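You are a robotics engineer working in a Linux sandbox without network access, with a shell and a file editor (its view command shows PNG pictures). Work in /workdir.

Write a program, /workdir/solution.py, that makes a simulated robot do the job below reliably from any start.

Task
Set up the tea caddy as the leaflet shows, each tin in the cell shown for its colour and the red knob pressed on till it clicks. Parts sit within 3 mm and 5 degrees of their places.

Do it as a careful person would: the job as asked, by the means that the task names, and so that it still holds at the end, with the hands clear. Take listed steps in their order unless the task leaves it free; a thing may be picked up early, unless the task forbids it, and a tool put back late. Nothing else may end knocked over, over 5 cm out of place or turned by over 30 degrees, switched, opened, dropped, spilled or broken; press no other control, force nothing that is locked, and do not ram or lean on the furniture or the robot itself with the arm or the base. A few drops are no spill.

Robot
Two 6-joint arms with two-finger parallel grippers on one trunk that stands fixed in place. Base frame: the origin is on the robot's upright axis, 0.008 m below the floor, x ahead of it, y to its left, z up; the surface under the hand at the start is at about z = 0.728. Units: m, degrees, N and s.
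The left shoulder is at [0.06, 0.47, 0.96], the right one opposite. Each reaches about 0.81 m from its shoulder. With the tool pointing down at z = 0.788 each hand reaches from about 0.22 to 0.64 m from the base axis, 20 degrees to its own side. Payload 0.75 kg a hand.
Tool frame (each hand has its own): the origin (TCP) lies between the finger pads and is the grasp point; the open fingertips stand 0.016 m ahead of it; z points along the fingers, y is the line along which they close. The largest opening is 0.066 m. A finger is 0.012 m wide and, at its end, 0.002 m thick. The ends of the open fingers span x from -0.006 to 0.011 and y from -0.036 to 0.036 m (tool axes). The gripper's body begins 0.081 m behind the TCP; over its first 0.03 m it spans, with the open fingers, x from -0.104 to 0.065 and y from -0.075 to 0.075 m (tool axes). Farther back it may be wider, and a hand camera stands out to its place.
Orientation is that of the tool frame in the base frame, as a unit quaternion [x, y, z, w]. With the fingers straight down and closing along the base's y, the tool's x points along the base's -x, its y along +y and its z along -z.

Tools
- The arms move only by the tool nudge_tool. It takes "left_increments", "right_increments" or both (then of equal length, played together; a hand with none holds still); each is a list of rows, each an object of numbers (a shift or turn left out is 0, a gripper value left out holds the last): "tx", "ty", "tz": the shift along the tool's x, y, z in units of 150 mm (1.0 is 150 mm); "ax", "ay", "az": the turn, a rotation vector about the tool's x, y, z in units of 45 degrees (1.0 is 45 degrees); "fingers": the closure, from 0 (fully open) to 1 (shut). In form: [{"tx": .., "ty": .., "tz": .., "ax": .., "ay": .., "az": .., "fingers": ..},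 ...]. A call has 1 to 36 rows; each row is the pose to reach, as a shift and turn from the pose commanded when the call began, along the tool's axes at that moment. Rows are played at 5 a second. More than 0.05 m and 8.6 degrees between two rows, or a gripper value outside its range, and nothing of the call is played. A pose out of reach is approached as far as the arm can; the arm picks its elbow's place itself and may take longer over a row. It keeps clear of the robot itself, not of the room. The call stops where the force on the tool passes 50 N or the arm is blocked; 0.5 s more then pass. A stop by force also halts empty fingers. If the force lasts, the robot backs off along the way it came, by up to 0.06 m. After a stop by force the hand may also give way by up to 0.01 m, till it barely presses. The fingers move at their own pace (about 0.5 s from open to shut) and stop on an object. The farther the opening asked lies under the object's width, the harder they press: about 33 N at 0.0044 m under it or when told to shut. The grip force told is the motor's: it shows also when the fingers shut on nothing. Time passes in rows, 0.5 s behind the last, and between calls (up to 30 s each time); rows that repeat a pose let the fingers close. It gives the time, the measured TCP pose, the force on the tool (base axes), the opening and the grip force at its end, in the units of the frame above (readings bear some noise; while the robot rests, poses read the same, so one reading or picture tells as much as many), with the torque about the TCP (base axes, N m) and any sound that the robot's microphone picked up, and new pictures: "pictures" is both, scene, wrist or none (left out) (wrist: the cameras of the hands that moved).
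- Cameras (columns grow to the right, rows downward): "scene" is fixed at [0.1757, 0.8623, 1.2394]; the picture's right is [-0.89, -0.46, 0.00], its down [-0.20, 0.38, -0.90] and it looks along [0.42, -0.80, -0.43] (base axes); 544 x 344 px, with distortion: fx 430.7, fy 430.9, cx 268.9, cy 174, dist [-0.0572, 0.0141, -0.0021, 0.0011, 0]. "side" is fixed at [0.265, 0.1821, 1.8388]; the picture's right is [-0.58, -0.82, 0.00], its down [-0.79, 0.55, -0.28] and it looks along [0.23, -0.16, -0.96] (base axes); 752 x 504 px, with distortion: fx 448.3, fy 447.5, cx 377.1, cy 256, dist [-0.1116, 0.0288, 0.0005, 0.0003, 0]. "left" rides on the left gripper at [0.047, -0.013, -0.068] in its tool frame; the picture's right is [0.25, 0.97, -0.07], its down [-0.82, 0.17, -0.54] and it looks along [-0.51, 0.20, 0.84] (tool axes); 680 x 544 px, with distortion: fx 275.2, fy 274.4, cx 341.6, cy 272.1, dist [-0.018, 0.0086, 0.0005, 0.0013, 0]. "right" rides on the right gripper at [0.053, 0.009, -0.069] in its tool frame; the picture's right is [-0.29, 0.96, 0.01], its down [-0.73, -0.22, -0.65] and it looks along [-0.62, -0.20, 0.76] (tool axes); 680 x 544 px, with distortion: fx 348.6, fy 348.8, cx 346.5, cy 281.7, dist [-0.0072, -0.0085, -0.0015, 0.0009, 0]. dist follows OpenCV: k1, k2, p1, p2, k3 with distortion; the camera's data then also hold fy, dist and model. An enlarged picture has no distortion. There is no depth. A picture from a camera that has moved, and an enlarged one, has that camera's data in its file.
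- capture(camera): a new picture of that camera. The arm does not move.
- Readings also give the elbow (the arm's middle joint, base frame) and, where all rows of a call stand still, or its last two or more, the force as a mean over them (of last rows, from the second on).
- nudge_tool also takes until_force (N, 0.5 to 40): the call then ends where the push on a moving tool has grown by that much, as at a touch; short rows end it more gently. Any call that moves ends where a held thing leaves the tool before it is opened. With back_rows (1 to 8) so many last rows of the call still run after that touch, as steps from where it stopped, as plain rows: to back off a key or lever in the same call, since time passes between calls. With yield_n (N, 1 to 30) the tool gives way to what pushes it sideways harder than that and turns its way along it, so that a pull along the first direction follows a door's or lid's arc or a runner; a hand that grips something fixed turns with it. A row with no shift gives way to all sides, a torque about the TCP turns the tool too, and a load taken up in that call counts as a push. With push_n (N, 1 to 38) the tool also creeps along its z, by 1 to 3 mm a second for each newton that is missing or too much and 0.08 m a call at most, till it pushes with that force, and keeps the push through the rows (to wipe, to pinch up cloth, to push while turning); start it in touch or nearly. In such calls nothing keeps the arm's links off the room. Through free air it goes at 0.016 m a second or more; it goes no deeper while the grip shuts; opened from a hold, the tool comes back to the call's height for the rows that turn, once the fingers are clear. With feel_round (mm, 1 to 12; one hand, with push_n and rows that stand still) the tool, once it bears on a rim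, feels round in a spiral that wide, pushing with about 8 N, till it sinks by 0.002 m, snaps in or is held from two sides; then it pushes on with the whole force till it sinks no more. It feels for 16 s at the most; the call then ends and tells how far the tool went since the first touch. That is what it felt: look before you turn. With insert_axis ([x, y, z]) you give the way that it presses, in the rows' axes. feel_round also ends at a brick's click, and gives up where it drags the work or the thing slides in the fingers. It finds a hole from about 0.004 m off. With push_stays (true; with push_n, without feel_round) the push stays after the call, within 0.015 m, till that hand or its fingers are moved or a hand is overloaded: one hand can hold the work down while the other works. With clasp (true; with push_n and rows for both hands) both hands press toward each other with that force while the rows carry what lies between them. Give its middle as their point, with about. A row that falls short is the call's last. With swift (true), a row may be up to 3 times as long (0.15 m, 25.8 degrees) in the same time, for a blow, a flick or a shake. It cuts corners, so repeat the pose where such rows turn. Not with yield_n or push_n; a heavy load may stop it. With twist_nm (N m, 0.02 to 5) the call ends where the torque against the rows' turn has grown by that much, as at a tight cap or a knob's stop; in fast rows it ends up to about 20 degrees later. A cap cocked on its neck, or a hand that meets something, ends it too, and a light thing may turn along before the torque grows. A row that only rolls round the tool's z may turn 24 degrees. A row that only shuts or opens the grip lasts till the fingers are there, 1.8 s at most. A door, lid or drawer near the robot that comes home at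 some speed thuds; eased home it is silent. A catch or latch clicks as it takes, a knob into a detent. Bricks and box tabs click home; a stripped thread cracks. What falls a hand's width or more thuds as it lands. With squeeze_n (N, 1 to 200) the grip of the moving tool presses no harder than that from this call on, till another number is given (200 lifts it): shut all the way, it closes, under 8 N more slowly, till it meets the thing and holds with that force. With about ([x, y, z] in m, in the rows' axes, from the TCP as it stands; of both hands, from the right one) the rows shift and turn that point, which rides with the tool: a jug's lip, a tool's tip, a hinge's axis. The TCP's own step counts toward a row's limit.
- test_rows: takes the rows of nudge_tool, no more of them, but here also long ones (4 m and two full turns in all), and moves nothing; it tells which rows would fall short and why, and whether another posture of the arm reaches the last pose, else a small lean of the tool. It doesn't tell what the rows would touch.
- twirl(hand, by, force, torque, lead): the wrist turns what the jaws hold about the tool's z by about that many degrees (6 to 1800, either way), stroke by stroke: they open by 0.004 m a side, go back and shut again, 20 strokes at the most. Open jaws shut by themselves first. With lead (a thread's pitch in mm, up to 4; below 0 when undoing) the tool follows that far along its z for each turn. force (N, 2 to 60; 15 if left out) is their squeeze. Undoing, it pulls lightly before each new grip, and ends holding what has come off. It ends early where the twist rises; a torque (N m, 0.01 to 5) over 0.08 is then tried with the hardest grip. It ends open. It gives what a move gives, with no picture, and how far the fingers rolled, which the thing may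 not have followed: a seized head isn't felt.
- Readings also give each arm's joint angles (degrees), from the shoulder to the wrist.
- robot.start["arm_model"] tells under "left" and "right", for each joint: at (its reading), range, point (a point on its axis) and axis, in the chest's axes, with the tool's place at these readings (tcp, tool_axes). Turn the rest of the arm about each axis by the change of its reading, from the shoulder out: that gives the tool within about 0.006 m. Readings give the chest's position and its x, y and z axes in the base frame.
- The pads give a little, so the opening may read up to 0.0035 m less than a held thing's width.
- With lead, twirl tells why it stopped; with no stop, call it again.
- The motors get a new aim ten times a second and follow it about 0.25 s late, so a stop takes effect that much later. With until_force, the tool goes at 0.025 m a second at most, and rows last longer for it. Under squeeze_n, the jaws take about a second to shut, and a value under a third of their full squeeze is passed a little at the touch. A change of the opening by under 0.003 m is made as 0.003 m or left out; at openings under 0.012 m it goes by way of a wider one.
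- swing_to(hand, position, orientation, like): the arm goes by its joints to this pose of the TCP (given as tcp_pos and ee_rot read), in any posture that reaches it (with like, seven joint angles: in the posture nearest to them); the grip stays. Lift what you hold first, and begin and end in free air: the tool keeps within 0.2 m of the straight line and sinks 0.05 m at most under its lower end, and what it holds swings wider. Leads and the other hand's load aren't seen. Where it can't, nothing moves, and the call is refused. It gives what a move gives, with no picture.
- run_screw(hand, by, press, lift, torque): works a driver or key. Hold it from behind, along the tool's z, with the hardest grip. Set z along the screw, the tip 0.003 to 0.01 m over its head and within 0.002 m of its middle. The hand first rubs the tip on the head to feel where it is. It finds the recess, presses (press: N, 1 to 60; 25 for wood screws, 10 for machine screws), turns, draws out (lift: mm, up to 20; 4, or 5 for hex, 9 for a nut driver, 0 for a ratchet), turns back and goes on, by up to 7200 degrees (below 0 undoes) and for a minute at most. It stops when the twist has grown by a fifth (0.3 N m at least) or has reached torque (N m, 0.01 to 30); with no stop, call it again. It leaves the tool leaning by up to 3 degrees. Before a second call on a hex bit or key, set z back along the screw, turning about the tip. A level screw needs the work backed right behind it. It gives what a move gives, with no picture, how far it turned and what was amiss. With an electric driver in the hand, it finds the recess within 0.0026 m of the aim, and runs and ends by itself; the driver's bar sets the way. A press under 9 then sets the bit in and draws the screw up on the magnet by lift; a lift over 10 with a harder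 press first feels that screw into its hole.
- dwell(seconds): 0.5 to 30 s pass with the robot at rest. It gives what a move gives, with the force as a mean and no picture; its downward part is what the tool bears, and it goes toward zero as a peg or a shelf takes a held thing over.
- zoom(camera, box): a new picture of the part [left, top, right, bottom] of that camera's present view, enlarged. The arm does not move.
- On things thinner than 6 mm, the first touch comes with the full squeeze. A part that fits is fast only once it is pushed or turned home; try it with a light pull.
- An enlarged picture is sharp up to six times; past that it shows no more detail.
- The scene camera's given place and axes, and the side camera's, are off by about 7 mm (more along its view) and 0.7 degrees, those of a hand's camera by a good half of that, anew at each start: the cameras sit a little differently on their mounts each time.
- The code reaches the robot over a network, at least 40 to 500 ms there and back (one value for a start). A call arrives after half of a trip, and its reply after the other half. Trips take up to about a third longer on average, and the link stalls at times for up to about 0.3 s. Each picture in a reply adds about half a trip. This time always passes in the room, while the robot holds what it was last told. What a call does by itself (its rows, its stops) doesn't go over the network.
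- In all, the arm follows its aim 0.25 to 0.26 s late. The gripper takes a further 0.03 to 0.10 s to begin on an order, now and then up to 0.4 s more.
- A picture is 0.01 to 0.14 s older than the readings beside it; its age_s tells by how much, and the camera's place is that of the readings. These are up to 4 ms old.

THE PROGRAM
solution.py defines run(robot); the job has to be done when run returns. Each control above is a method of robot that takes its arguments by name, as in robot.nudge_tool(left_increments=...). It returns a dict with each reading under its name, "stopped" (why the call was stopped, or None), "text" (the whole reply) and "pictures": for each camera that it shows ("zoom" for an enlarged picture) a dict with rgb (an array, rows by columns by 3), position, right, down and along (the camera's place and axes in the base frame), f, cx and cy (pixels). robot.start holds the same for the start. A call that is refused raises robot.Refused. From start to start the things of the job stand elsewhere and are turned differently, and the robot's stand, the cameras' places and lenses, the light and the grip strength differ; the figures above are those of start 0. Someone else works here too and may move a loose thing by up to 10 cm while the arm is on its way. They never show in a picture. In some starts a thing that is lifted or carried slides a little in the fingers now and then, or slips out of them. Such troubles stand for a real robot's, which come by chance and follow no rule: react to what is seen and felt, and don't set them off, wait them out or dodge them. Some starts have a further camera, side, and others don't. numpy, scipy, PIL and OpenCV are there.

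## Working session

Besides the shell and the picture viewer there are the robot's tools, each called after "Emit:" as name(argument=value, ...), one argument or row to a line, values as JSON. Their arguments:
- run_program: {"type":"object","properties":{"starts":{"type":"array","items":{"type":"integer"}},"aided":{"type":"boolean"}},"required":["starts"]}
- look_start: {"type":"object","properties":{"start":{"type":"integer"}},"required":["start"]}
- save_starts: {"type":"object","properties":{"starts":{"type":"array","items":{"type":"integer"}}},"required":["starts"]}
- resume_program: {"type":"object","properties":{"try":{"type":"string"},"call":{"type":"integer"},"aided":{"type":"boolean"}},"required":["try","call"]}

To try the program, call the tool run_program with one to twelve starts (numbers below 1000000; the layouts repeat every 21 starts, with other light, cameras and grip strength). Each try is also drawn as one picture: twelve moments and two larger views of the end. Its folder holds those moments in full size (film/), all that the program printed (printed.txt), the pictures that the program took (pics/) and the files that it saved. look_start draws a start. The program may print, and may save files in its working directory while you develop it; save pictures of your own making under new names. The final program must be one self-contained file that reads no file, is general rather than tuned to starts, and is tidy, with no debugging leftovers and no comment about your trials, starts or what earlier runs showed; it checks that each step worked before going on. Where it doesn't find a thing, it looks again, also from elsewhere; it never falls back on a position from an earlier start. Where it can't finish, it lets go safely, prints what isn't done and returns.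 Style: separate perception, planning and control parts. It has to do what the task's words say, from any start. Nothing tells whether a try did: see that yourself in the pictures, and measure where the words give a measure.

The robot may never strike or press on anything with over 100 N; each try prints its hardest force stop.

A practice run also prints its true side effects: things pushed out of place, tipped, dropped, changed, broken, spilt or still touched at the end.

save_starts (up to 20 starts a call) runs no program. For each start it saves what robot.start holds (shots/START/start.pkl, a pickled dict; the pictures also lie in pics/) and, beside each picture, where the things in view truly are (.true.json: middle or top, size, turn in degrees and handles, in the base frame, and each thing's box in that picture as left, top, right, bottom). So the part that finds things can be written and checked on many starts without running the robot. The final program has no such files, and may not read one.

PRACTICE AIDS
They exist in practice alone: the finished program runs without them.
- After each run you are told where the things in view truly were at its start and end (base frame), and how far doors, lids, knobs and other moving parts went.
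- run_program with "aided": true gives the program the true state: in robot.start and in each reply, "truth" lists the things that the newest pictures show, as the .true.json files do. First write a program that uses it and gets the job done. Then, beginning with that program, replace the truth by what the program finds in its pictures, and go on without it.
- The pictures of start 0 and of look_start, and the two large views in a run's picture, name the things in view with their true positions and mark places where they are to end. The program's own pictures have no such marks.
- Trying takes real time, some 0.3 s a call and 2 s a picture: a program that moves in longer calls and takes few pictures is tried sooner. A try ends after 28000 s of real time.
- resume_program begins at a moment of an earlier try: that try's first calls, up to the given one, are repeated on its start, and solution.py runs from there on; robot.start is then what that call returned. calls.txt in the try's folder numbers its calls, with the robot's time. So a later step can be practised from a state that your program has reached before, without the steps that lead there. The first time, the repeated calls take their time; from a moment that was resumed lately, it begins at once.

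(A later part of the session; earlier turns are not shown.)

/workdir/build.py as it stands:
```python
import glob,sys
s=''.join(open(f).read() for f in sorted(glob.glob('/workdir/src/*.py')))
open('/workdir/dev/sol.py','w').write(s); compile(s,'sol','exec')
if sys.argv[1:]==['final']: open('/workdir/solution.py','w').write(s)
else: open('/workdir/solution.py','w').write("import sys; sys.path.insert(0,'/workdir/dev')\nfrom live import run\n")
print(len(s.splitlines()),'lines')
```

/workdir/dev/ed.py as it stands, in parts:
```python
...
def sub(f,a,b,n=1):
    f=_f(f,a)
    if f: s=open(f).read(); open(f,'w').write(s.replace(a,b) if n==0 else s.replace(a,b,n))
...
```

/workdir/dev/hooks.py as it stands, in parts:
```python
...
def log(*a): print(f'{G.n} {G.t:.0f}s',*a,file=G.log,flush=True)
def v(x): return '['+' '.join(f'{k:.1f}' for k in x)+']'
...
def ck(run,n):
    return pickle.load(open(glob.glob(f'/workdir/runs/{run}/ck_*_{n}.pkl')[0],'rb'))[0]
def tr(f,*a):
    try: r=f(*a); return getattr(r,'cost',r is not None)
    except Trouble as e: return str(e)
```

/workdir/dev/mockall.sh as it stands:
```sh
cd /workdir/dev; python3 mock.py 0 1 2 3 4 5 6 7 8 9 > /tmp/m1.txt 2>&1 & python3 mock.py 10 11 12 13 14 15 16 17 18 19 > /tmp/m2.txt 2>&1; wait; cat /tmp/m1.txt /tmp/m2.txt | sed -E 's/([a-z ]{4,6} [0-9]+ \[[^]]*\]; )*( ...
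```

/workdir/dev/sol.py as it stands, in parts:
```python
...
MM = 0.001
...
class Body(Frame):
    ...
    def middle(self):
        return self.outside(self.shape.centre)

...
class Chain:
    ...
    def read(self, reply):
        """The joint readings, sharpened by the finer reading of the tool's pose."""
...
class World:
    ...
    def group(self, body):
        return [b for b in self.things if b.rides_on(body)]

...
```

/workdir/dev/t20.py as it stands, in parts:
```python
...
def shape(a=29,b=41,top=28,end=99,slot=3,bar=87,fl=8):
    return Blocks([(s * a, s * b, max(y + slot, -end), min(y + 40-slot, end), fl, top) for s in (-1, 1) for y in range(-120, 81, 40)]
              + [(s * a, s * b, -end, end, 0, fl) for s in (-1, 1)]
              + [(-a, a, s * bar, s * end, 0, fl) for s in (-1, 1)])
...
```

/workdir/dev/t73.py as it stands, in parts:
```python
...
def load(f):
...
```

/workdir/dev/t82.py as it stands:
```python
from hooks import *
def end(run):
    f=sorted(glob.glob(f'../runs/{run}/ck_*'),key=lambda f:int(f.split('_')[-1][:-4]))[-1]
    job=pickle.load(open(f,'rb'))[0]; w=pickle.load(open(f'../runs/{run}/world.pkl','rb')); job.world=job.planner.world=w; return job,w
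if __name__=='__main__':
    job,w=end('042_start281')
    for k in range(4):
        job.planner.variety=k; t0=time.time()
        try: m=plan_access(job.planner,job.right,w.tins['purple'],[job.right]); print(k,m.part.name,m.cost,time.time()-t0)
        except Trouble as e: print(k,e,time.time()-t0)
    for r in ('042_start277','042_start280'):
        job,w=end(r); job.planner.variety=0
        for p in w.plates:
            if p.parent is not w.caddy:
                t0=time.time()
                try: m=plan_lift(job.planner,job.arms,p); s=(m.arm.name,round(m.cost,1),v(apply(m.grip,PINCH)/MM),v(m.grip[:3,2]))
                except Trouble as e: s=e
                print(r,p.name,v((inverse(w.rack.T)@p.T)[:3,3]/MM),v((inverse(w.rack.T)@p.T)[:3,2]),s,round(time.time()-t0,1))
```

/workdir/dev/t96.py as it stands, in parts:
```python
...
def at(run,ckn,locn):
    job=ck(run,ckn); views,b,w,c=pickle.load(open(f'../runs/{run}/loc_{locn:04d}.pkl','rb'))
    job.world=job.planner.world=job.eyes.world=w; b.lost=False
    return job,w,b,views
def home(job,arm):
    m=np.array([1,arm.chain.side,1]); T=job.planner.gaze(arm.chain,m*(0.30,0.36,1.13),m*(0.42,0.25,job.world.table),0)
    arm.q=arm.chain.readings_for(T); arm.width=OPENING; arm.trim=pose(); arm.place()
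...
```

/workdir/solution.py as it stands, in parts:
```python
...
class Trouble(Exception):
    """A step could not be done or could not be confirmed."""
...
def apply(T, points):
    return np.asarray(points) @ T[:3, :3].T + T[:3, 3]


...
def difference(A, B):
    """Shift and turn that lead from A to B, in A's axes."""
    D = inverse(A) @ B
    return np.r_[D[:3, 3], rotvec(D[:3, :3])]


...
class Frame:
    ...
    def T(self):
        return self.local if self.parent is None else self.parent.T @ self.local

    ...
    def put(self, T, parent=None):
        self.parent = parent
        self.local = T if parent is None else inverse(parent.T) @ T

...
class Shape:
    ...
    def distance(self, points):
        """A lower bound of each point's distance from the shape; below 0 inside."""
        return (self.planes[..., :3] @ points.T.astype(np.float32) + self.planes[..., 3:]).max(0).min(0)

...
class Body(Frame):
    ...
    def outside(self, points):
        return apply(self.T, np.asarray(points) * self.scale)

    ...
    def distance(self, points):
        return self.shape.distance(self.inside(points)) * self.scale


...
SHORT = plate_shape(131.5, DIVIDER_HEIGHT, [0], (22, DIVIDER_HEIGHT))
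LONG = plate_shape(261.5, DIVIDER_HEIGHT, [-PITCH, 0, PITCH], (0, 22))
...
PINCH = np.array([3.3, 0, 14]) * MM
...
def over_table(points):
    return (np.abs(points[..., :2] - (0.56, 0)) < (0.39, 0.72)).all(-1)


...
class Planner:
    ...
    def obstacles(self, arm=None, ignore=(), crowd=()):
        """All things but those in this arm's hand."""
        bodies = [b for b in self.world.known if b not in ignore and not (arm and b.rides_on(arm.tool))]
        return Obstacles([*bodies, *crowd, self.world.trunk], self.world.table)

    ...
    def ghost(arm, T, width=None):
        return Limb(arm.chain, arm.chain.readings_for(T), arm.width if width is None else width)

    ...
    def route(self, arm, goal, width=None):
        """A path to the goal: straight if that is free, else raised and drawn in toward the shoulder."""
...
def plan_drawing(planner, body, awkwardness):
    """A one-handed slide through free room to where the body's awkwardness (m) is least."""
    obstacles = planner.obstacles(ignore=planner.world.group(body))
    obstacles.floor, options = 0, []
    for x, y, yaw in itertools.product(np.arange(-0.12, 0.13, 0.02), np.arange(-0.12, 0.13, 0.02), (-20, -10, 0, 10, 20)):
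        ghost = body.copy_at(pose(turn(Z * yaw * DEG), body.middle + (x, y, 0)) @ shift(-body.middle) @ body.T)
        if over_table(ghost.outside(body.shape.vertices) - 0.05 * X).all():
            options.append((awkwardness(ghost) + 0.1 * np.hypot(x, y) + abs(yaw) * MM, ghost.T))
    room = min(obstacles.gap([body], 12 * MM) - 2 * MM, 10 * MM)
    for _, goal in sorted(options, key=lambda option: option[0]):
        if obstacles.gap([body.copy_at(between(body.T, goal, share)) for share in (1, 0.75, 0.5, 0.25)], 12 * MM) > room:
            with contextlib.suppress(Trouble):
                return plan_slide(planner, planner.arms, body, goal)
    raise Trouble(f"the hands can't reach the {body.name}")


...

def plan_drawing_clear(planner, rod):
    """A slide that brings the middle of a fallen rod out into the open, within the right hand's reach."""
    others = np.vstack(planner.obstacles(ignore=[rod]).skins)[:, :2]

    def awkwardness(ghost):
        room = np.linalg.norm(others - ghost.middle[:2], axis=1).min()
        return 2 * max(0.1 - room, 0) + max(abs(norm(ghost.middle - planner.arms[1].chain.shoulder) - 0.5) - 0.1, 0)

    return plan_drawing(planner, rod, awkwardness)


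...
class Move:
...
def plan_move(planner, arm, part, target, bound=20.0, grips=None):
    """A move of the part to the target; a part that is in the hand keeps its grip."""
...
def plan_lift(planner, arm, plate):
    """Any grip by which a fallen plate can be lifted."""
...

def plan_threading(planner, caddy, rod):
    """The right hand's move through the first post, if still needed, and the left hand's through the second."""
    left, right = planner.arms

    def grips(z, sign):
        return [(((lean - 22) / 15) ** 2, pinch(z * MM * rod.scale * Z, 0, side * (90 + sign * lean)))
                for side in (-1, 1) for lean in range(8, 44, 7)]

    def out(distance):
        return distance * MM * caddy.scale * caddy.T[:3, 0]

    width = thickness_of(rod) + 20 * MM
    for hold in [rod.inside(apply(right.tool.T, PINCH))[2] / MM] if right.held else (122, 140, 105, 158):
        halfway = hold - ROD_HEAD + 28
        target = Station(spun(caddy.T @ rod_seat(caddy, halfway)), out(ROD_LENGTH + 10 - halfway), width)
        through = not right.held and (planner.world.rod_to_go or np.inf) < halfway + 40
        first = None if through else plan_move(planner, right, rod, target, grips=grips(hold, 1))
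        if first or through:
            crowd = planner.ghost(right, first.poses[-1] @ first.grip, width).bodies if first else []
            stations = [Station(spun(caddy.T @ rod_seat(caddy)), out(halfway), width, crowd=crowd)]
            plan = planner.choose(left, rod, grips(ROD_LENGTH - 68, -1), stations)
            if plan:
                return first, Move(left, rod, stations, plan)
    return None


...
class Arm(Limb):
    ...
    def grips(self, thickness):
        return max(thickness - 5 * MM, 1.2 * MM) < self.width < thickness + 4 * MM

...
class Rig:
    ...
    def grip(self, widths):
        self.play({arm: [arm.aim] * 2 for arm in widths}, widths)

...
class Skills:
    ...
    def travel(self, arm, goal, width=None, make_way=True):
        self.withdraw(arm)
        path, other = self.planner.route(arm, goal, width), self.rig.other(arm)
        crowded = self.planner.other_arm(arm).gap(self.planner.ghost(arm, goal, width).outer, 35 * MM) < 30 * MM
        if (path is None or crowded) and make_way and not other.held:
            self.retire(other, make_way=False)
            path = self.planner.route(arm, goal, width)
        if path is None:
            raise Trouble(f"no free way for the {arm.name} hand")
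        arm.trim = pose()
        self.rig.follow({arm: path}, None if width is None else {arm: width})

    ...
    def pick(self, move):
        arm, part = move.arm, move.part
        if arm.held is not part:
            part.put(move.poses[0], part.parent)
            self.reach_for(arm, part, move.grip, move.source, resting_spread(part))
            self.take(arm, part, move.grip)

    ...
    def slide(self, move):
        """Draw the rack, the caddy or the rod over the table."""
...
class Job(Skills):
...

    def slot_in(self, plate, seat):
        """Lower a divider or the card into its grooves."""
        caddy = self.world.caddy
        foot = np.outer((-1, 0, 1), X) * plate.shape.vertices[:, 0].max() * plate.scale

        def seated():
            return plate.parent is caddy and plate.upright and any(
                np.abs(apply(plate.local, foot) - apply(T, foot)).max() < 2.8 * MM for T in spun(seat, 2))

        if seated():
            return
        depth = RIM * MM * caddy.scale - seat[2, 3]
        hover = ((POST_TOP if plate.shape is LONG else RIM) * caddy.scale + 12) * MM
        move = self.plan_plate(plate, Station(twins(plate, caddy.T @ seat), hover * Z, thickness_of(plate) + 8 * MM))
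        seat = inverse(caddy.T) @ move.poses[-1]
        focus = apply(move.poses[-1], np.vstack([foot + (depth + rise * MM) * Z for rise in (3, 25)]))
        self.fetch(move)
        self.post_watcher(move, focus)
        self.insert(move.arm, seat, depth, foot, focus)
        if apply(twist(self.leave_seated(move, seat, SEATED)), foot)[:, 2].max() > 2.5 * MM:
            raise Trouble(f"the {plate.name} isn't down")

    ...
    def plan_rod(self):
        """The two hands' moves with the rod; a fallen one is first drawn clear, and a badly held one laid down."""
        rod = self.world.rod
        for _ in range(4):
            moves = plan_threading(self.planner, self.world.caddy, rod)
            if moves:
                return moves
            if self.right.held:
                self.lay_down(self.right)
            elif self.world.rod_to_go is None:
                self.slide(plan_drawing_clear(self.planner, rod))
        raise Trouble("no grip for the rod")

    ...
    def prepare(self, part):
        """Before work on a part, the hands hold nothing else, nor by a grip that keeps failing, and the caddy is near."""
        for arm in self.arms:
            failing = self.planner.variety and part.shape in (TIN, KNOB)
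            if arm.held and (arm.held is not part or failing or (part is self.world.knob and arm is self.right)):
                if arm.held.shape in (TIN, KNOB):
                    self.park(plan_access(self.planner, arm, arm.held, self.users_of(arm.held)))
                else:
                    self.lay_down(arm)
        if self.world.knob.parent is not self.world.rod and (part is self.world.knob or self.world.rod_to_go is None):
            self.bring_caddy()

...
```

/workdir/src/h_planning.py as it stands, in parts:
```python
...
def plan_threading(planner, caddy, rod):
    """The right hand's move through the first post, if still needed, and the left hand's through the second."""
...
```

```bash
cd /workdir/dev && cat > t95.py <<'EOF'
from t82 import *
job,w=end('044_start321'); P=job.planner; P.variety=0
p=[b for b in w.shorts if b.parent is None][0]
for b in (w.caddy,w.rack,w.rod):
    g=w.group(b)
    for x in g: x.lost=True
    t0=time.time(); print(b.name,tr(plan_lift,P,job.arms,p),time.time()-t0)
    for x in g: x.lost=False
# costs of the ordinary rod pick
import re
for f in sorted(glob.glob('../runs/04[14]_start*/log.txt')):
    run=f.split('/')[2]; m=re.search(r'^(\d+) \d+s CHECKPOINT 16',open(f).read(),re.M)
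    if not m: continue
    try: job=ck(run,m.group(1))
    except Exception as e: continue
    job.planner.variety=0; mv=plan_threading(job.planner,job.world.caddy,job.world.rod)
    print(run,mv and round(mv[0].cost,1),round((job.world.rod.middle[2]-job.world.table)/MM))
EOF
python3 t95.py 2>&1 | tail -30
```

```text
caddy 11.899395978671912 0.3776264190673828
rack 17.12416097652336 0.34419989585876465
rod 11.440400143750342 0.40675997734069824
041_start252 0.2 26
041_start257 1.5 24
041_start261 0.5 25
041_start264 0.3 25
041_start266 0.1 23
041_start267 0.1 24
041_start269 0.1 17
041_start271 0.1 22
044_start316 0.2 25
044_start318 1.5 18
044_start319 1.5 25
044_start323 2.0 27
044_start324 0.5 25
044_start325 0.4 22
044_start327 0.2 23
044_start328 0.4 24
044_start332 0.1 17
044_start334 0.1 17
```

```bash
cd /workdir && cat dev/ed.py && PYTHONPATH=. python3 - <<'EOF'
from dev.ed import *
sub('j_skills','''        if path is None:
            raise Trouble(f"no free way for the {arm.name} hand")''','''        if path is None and width and width < arm.width - 3 * MM:
            self.rig.grip({arm: width})
            path = self.planner.route(arm, goal, width)
        if path is None:
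            raise Trouble(f"no free way for the {arm.name} hand")''')
sub('h_planning','def plan_threading(planner, caddy, rod):','def plan_threading(planner, caddy, rod, bound):')
sub('h_planning','plan_move(planner, right, rod, target, grips=grips(hold, 1))','plan_move(planner, right, rod, target, bound, grips(hold, 1))')
sub('h_planning','''def plan_drawing_clear(planner, rod):''','''def plan_drawing_away(planner, caddy, part):
    """A slide of the caddy that leaves room for the fingers round a part that has fallen beside it."""
    skin = part.outside(part.shape.skin)
    return plan_drawing(planner, caddy, lambda ghost: max(0.06 - ghost.distance(skin).min(), 0))


def plan_drawing_clear(planner, rod):''')
sub('k_job','''        rod = self.world.rod
        for _ in range(4):
            moves = plan_threading(self.planner, self.world.caddy, rod)''','''        rod = self.world.rod
        choosy = rod.middle[2] < self.world.table + 14 * MM and not self.planner.variety
        for bound in (3 if choosy else 20, 20, 20, 20):
            moves = plan_threading(self.planner, self.world.caddy, rod, bound)''')
sub('k_job','''    def slot_in(self, plate, seat):''','''    def free_plate(self, plate):
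        """Draw the caddy away from a divider that has fallen close beside it, and take the divider up."""
        caddy = self.world.caddy
        if plate.parent is None and caddy.distance(plate.outside(plate.shape.skin)).min() < 30 * MM:
            self.slide(plan_drawing_away(self.planner, caddy, plate))
            self.pick(plan_lift(self.planner, self.arms, plate))

    def slot_in(self, plate, seat):''')
sub('k_job','''        if self.world.knob.parent is not self.world.rod and (part''','''        if self.planner.variety and part.shape in (SHORT, LONG):
            self.free_plate(part)
        if self.world.knob.parent is not self.world.rod and (part''')
EOF
python3 build.py && cp bak/solution_036.py solution.py && cd dev && cat > t97.py <<'EOF'
from t96 import *
from t82 import end
for run,c,l in (('044_start324',805,830),('044_start334',None,738)):
    if c is None: c=max(int(f.split('_')[-1][:-4]) for f in glob.glob(f'../runs/{run}/ck_*') if int(f.split('_')[-1][:-4])<l)
    job,w,b,views=at(run,c,l); P=job.planner; P.variety=0
    for a in job.arms: home(job,a)
    t0=time.time(); print(run,[m and m[0].cost for m in (plan_threading(P,w.caddy,w.rod,x) for x in (3,20))],v(w.rod.middle/MM),time.time()-t0)
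    m=plan_drawing_clear(P,w.rod); print(m.arm.name,m.cost,v(apply(m.grip,PINCH)/MM),time.time()-t0); w.rod.put(m.poses[-1]); print(v(w.rod.middle/MM),plan_threading(P,w.caddy,w.rod,20)[0].cost)
job,w=end('044_start321'); P=job.planner; P.variety=1
p=[b for b in w.shorts if b.parent is None][0]
t0=time.time(); m=plan_drawing_away(P,w.caddy,p); print(m.arm.name,m.cost,v(difference(w.caddy.T,m.poses[-1])/U),time.time()-t0); w.caddy.put(m.poses[-1]); print(tr(plan_lift,P,job.arms,p))
EOF
python3 t97.py
```

```text
import glob
def _f(f,a):
    f='/workdir/'+(f if '.' in f else 'src/'+f+'.py')
    if a not in open(f).read():
        c=[g for g in glob.glob('/workdir/src/*.py') if a in open(g).read()]
        if len(c)==1 and 'src/' in f: return c[0]
        print('!! NOT FOUND',f,repr(a[:70])); return None
    return f
def sub(f,a,b,n=1):
    f=_f(f,a)
    if f: s=open(f).read(); open(f,'w').write(s.replace(a,b) if n==0 else s.replace(a,b,n))
def cut(f,a,b,new=''):
    f=_f(f,a)
    if f:
        s=open(f).read(); i=s.index(a); j=len(s) if b is None else s.find(b,i)
        if j<0: print('!! END NOT FOUND',f,repr(b[:70])); open('/tmp/lost_edit.txt','w').write(new)
        else: open(f,'w').write(s[:i]+new+s[j:])
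def app(f,s): open('/workdir/'+f,'a').write(s)
3019 lines
044_start324 [None, np.float64(5.358054488891363)] [390.2 -4.9 738.9] 0.5962319374084473
left 4.266572512962991 [0.0 -0.0 319.3] 1.3642945289611816
[390.2 -104.9 738.9] 0.18547758517985888
044_start334 [np.float64(0.8408430608609521), np.float64(7.009463284902546)] [366.0 -70.3 738.5] 0.43640780448913574
right 3.9349129156353313 [-0.0 0.0 98.9] 0.9723241329193115
[486.0 -190.3 738.5] 0.12181388770456072Traceback (most recent call last):
  File "/workdir/dev/t97.py", line 11, in <module>
    t0=time.time(); m=plan_drawing_away(P,w.caddy,p); print(m.arm.name,m.cost,v(difference(w.caddy.T,m.poses[-1])/U),time.time()-t0); w.caddy.put(m.poses[-1]); print(tr(plan_lift,P,job.arms,p))
                      ~~~~~~~~~~~~~~~~~^^^^^^^^^^^^^
  File "/workdir/dev/sol.py", line 1699, in plan_drawing_away
    return plan_drawing(planner, caddy, lambda ghost: max(0.06 - ghost.distance(skin).min(), 0))
  File "/workdir/dev/sol.py", line 1687, in plan_drawing
    raise Trouble(f"the hands can't reach the {body.name}")
sol.Trouble: the hands can't reach the caddy
```

```bash
cd /workdir && grep -n -A4 "def over_table" src/*.py; grep -n "over_table" src/*.py
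```

```text
src/e_vision.py:70:def over_table(points):
src/e_vision.py-71-    return (np.abs(points[..., :2] - (0.56, 0)) < (0.39, 0.72)).all(-1)
src/e_vision.py-72-
src/e_vision.py-73-
src/e_vision.py-74-def meets_table(eye, rays):
src/e_vision.py:70:def over_table(points):
src/e_vision.py:76:    return over_table(eye + rays * (eye[2] - TABLE_GUESS) / np.maximum(-rays[:, 2:], 1e-6))
src/f_finding.py:65:        self.allowed = (np.abs(self.grid - middle[:2]) < reach).all(-1) & over_table(self.grid)
src/h_planning.py:257:        if over_table(ghost.outside(body.shape.vertices) - 0.05 * X).all():
```

```bash
cd /workdir && PYTHONPATH=. python3 - <<'EOF'
from dev.ed import *
sub('h_planning','''    obstacles.floor, options = 0, []
    for x, y, yaw in itertools.product(np.arange(-0.12''','''    obstacles.floor, options = 0, []
    brink = min(0.22, body.outside(body.shape.vertices)[:, 0].min() - MM)
    for x, y, yaw in itertools.product(np.arange(-0.12''')
sub('h_planning','''        if over_table(ghost.outside(body.shape.vertices) - 0.05 * X).all():''','''        if ghost.outside(body.shape.vertices)[:, 0].min() > brink and over_table(ghost.middle):''')
EOF
python3 build.py && cp bak/solution_036.py solution.py && cd dev && python3 t97.py
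```

```text
3020 lines
044_start324 [None, np.float64(5.358054488891363)] [390.2 -4.9 738.9] 0.5990104675292969
left 4.266572512962991 [0.0 -0.0 319.3] 1.347790241241455
[390.2 -104.9 738.9] 0.18547758517985888
044_start334 [np.float64(0.8408430608609521), np.float64(7.009463284902546)] [366.0 -70.3 738.5] 0.43789172172546387
right 3.9349129156353313 [-0.0 0.0 98.9] 0.9877195358276367
[486.0 -190.3 738.5] 0.12181388770456072
right 2.9287418842020294 [120.0 -0.4 0.2 0.0 0.0 0.0] 0.16752362251281738
12.031365830594886
```

```bash
cd /workdir && python3 - <<'EOF'
import glob,re,collections
C=collections.Counter(); T=collections.Counter(); n=0
for f in sorted(glob.glob('runs/0[234]*_start*/log.txt')):
    held={}; s=open(f,errors='ignore').read(); n+=1; seen=set()
    for l in s.split('\n'):
        m=re.search(r' TAKE (\w+) (.*)',l)
        if m:
            last=m.group(2).split()[-1] if 'tin' in m.group(2) else m.group(2); T[last]+=1
        if '!!' in l and 'left the tool' in l:
            C[last]+=1; print(f.split('/')[1],l.split()[0],last,end=' | ')
print(); print(n,C,T)
EOF
(bash dev/mockall.sh 2>&1 | tail -25); cp bak/solution_036.py solution.py
```

```text
027_start13 438 tin | 027_start13 495 tin | 027_start4 810 tin | 028_start2 409 tin | 028_start2 520 tin | 028_start2 562 tin | 028_start5 151 short divider | 028_start8 768 tin | 029_start15 412 tin | 029_start5 460 tin | 029_start5 716 rod | 029_start8 460 tin | 029_start8 535 tin | 030_start10 74 short divider | 030_start10 615 rod | 030_start18 668 rod | 031_start11 95 short divider | 031_start18 357 card | 031_start2 522 tin | 031_start7 326 tin | 031_start7 654 knob | 032_start2 64 short divider | 033_start111 315 tin | 033_start111 364 tin | 033_start113 50 knob | 033_start120 65 knob | 035_start149 723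 knob | 035_start155 447 tin | 035_start155 549 tin | 035_start157 401 tin | 035_start158 442 tin | 035_start158 642 tin | 035_start158 643 tin | 035_start162 428 tin | 039_start234 185 short divider | 039_start235 277 card | 039_start237 583 tin | 039_start237 636 rod | 039_start242 545 tin | 041_start257 321 tin | 041_start257 648 tin | 041_start261 387 tin | 042_start274 653 tin | 042_start274 768 tin | 042_start281 443 tin | 042_start281 501 tin | 042_start281 562 tin | 042_start281 667 tin | 042_start284 744 tin | 042_start289 502 tin | 042_start289 520 tin | 043_start294 150 short divider | 043_start294 432 card | 043_start303 685 tin | 043_start303 859 rod | 043_start305 51 tin | 043_start305 796 tin | 043_start308 252 long divider | 044_start316 625 tin | 044_start325 154 short divider | 044_start325 333 card | 044_start325 495 tin | 044_start325 536 tin | 044_start325 815 tin | 044_start325 1087 knob | 044_start328 474 tin | 
148 Counter({'tin': 44, 'short divider': 7, 'rod': 5, 'knob': 5, 'card': 4, 'long divider': 1}) Counter({'tin': 1316, 'short divider': 427, 'knob': 262, 'rod': 213, 'long divider': 170, 'card': 130, 'rack': 39, 'caddy': 3})
## 0 l 47 lean 21 r 21 lean 0 DONE 367 sim 824s calls 367 cpu 20s
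## 1 l 38 lean 14 r 17 lean 0 DONE 408 sim 917s calls 408 cpu 21s
## 2 l 46 lean 21 r 22 lean 0 DONE 391 sim 863s calls 391 cpu 22s
## 3 l 24 lean 14 r 19 lean 0 DONE 394 sim 843s calls 394 cpu 23s
## 4 l 25 lean 0 r 23 lean 0 DONE 396 sim 850s calls 396 cpu 20s
## 5 l 52 lean 28 r 26 lean 0 DONE 401 sim 855s calls 401 cpu 20s
## 6 l 42 lean 21 r 25 lean 0 DONE 413 sim 890s calls 413 cpu 23s
## 7 l 26 lean 21 r 25 lean 10 DONE 399 sim 871s calls 399 cpu 24s
## 8 l 45 lean 28 r 22 lean 0 DONE 404 sim 857s calls 404 cpu 19s
## 9 l 18 lean 7 r 26 lean 0 DONE 392 sim 850s calls 392 cpu 20s
## 10 l 34 lean 21 r 25 lean 0 DONE 387 sim 814s calls 387 cpu 20s
## 11 l 34 lean 14 r 30 lean 0 DONE 401 sim 856s calls 401 cpu 19s
## 12 l 45 lean 21 r 18 lean 0 DONE 389 sim 829s calls 389 cpu 19s
## 13 l 41 lean 28 r 23 lean 0 DONE 403 sim 863s calls 403 cpu 21s
## 14 l 22 lean 7 r 26 lean 0 DONE 389 sim 825s calls 389 cpu 21s
## 15 l 41 lean 21 r 23 lean 0 DONE 386 sim 841s calls 386 cpu 21s
## 16 l 34 lean 21 r 20 lean 0 DONE 392 sim 831s calls 392 cpu 20s
## 17 9  caddy unseen. take<pick<slide<bring_caddy<prep| GAVE UP sim 23s calls 12 cpu 3s
## 18 l 35 lean 21 r 24 lean 0 DONE 398 sim 853s calls 398 cpu 22s
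## 19 l 24 lean 7 r 26 lean 0 DONE 388 sim 820s calls 388 cpu 22s
```

```bash
cd /workdir && cat dev/mkplan.py && python3 -c "
import json
p=json.load(open('dev/plan044.json'))
for k in ('321','324','334','332'): print(k,p.get(k))"
```

```text
import json,sys,random
P={}
for s in sys.argv[1:]:
    r=random.Random(int(s)); D=[]
    def when(): return ["withdraw",0.95] if r.random()<0.3 else ["travel",round(r.uniform(0.1,0.55),2)]
    for n in ["short","long"]+[c+" tin" for c in r.sample("red green yellow teal orange purple white black".split(),3)]+["rod","knob"]: D.append([n,*when()])
    P[s]={"drop":D}
json.dump(P,open('dev/plan.json','w'))
321 {'drop': [['short', 'travel', 0.53], ['long', 'travel', 0.42], ['orange tin', 'withdraw', 0.95], ['teal tin', 'travel', 0.29], ['green tin', 'travel', 0.54], ['rod', 'travel', 0.11], ['knob', 'travel', 0.21]]}
324 {'drop': [['short', 'travel', 0.34], ['long', 'travel', 0.13], ['yellow tin', 'withdraw', 0.95], ['purple tin', 'withdraw', 0.95], ['white tin', 'travel', 0.26], ['rod', 'travel', 0.28], ['knob', 'travel', 0.36]]}
334 {'drop': [['short', 'travel', 0.26], ['long', 'travel', 0.45], ['teal tin', 'withdraw', 0.95], ['orange tin', 'travel', 0.45], ['black tin', 'travel', 0.43], ['rod', 'travel', 0.2], ['knob', 'travel', 0.14]]}
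332 {'drop': [['short', 'travel', 0.29], ['long', 'travel', 0.18], ['teal tin', 'withdraw', 0.95], ['orange tin', 'travel', 0.1], ['white tin', 'withdraw', 0.95], ['rod', 'travel', 0.33], ['knob', 'travel', 0.16]]}
```

```bash
cd /workdir && python3 - <<'EOF'
import json
S=[1,2,3,4,5,6,16,17,19]
D={321:(.53,.6,.3),324:(.6,.5,.28),334:(.5,.7,.2),332:(.7,.45,.45),316:(.56,.8,.36),318:(.48,.55,.6),319:(.65,.65,.24),323:(.8,.4,.4),327:(.58,.9,.5),328:(.52,.62,.32)}
json.dump({str(s):{'steps':S,'drop':[['short','travel',a],['long','travel',b],['rod','travel',c]]} for s,(a,b,c) in D.items()},open('dev/plan.json','w'))
EOF
cp dev/plan.json dev/plan045.json; cp -r src bak/15; python3 build.py
```

```text
3020 lines
```

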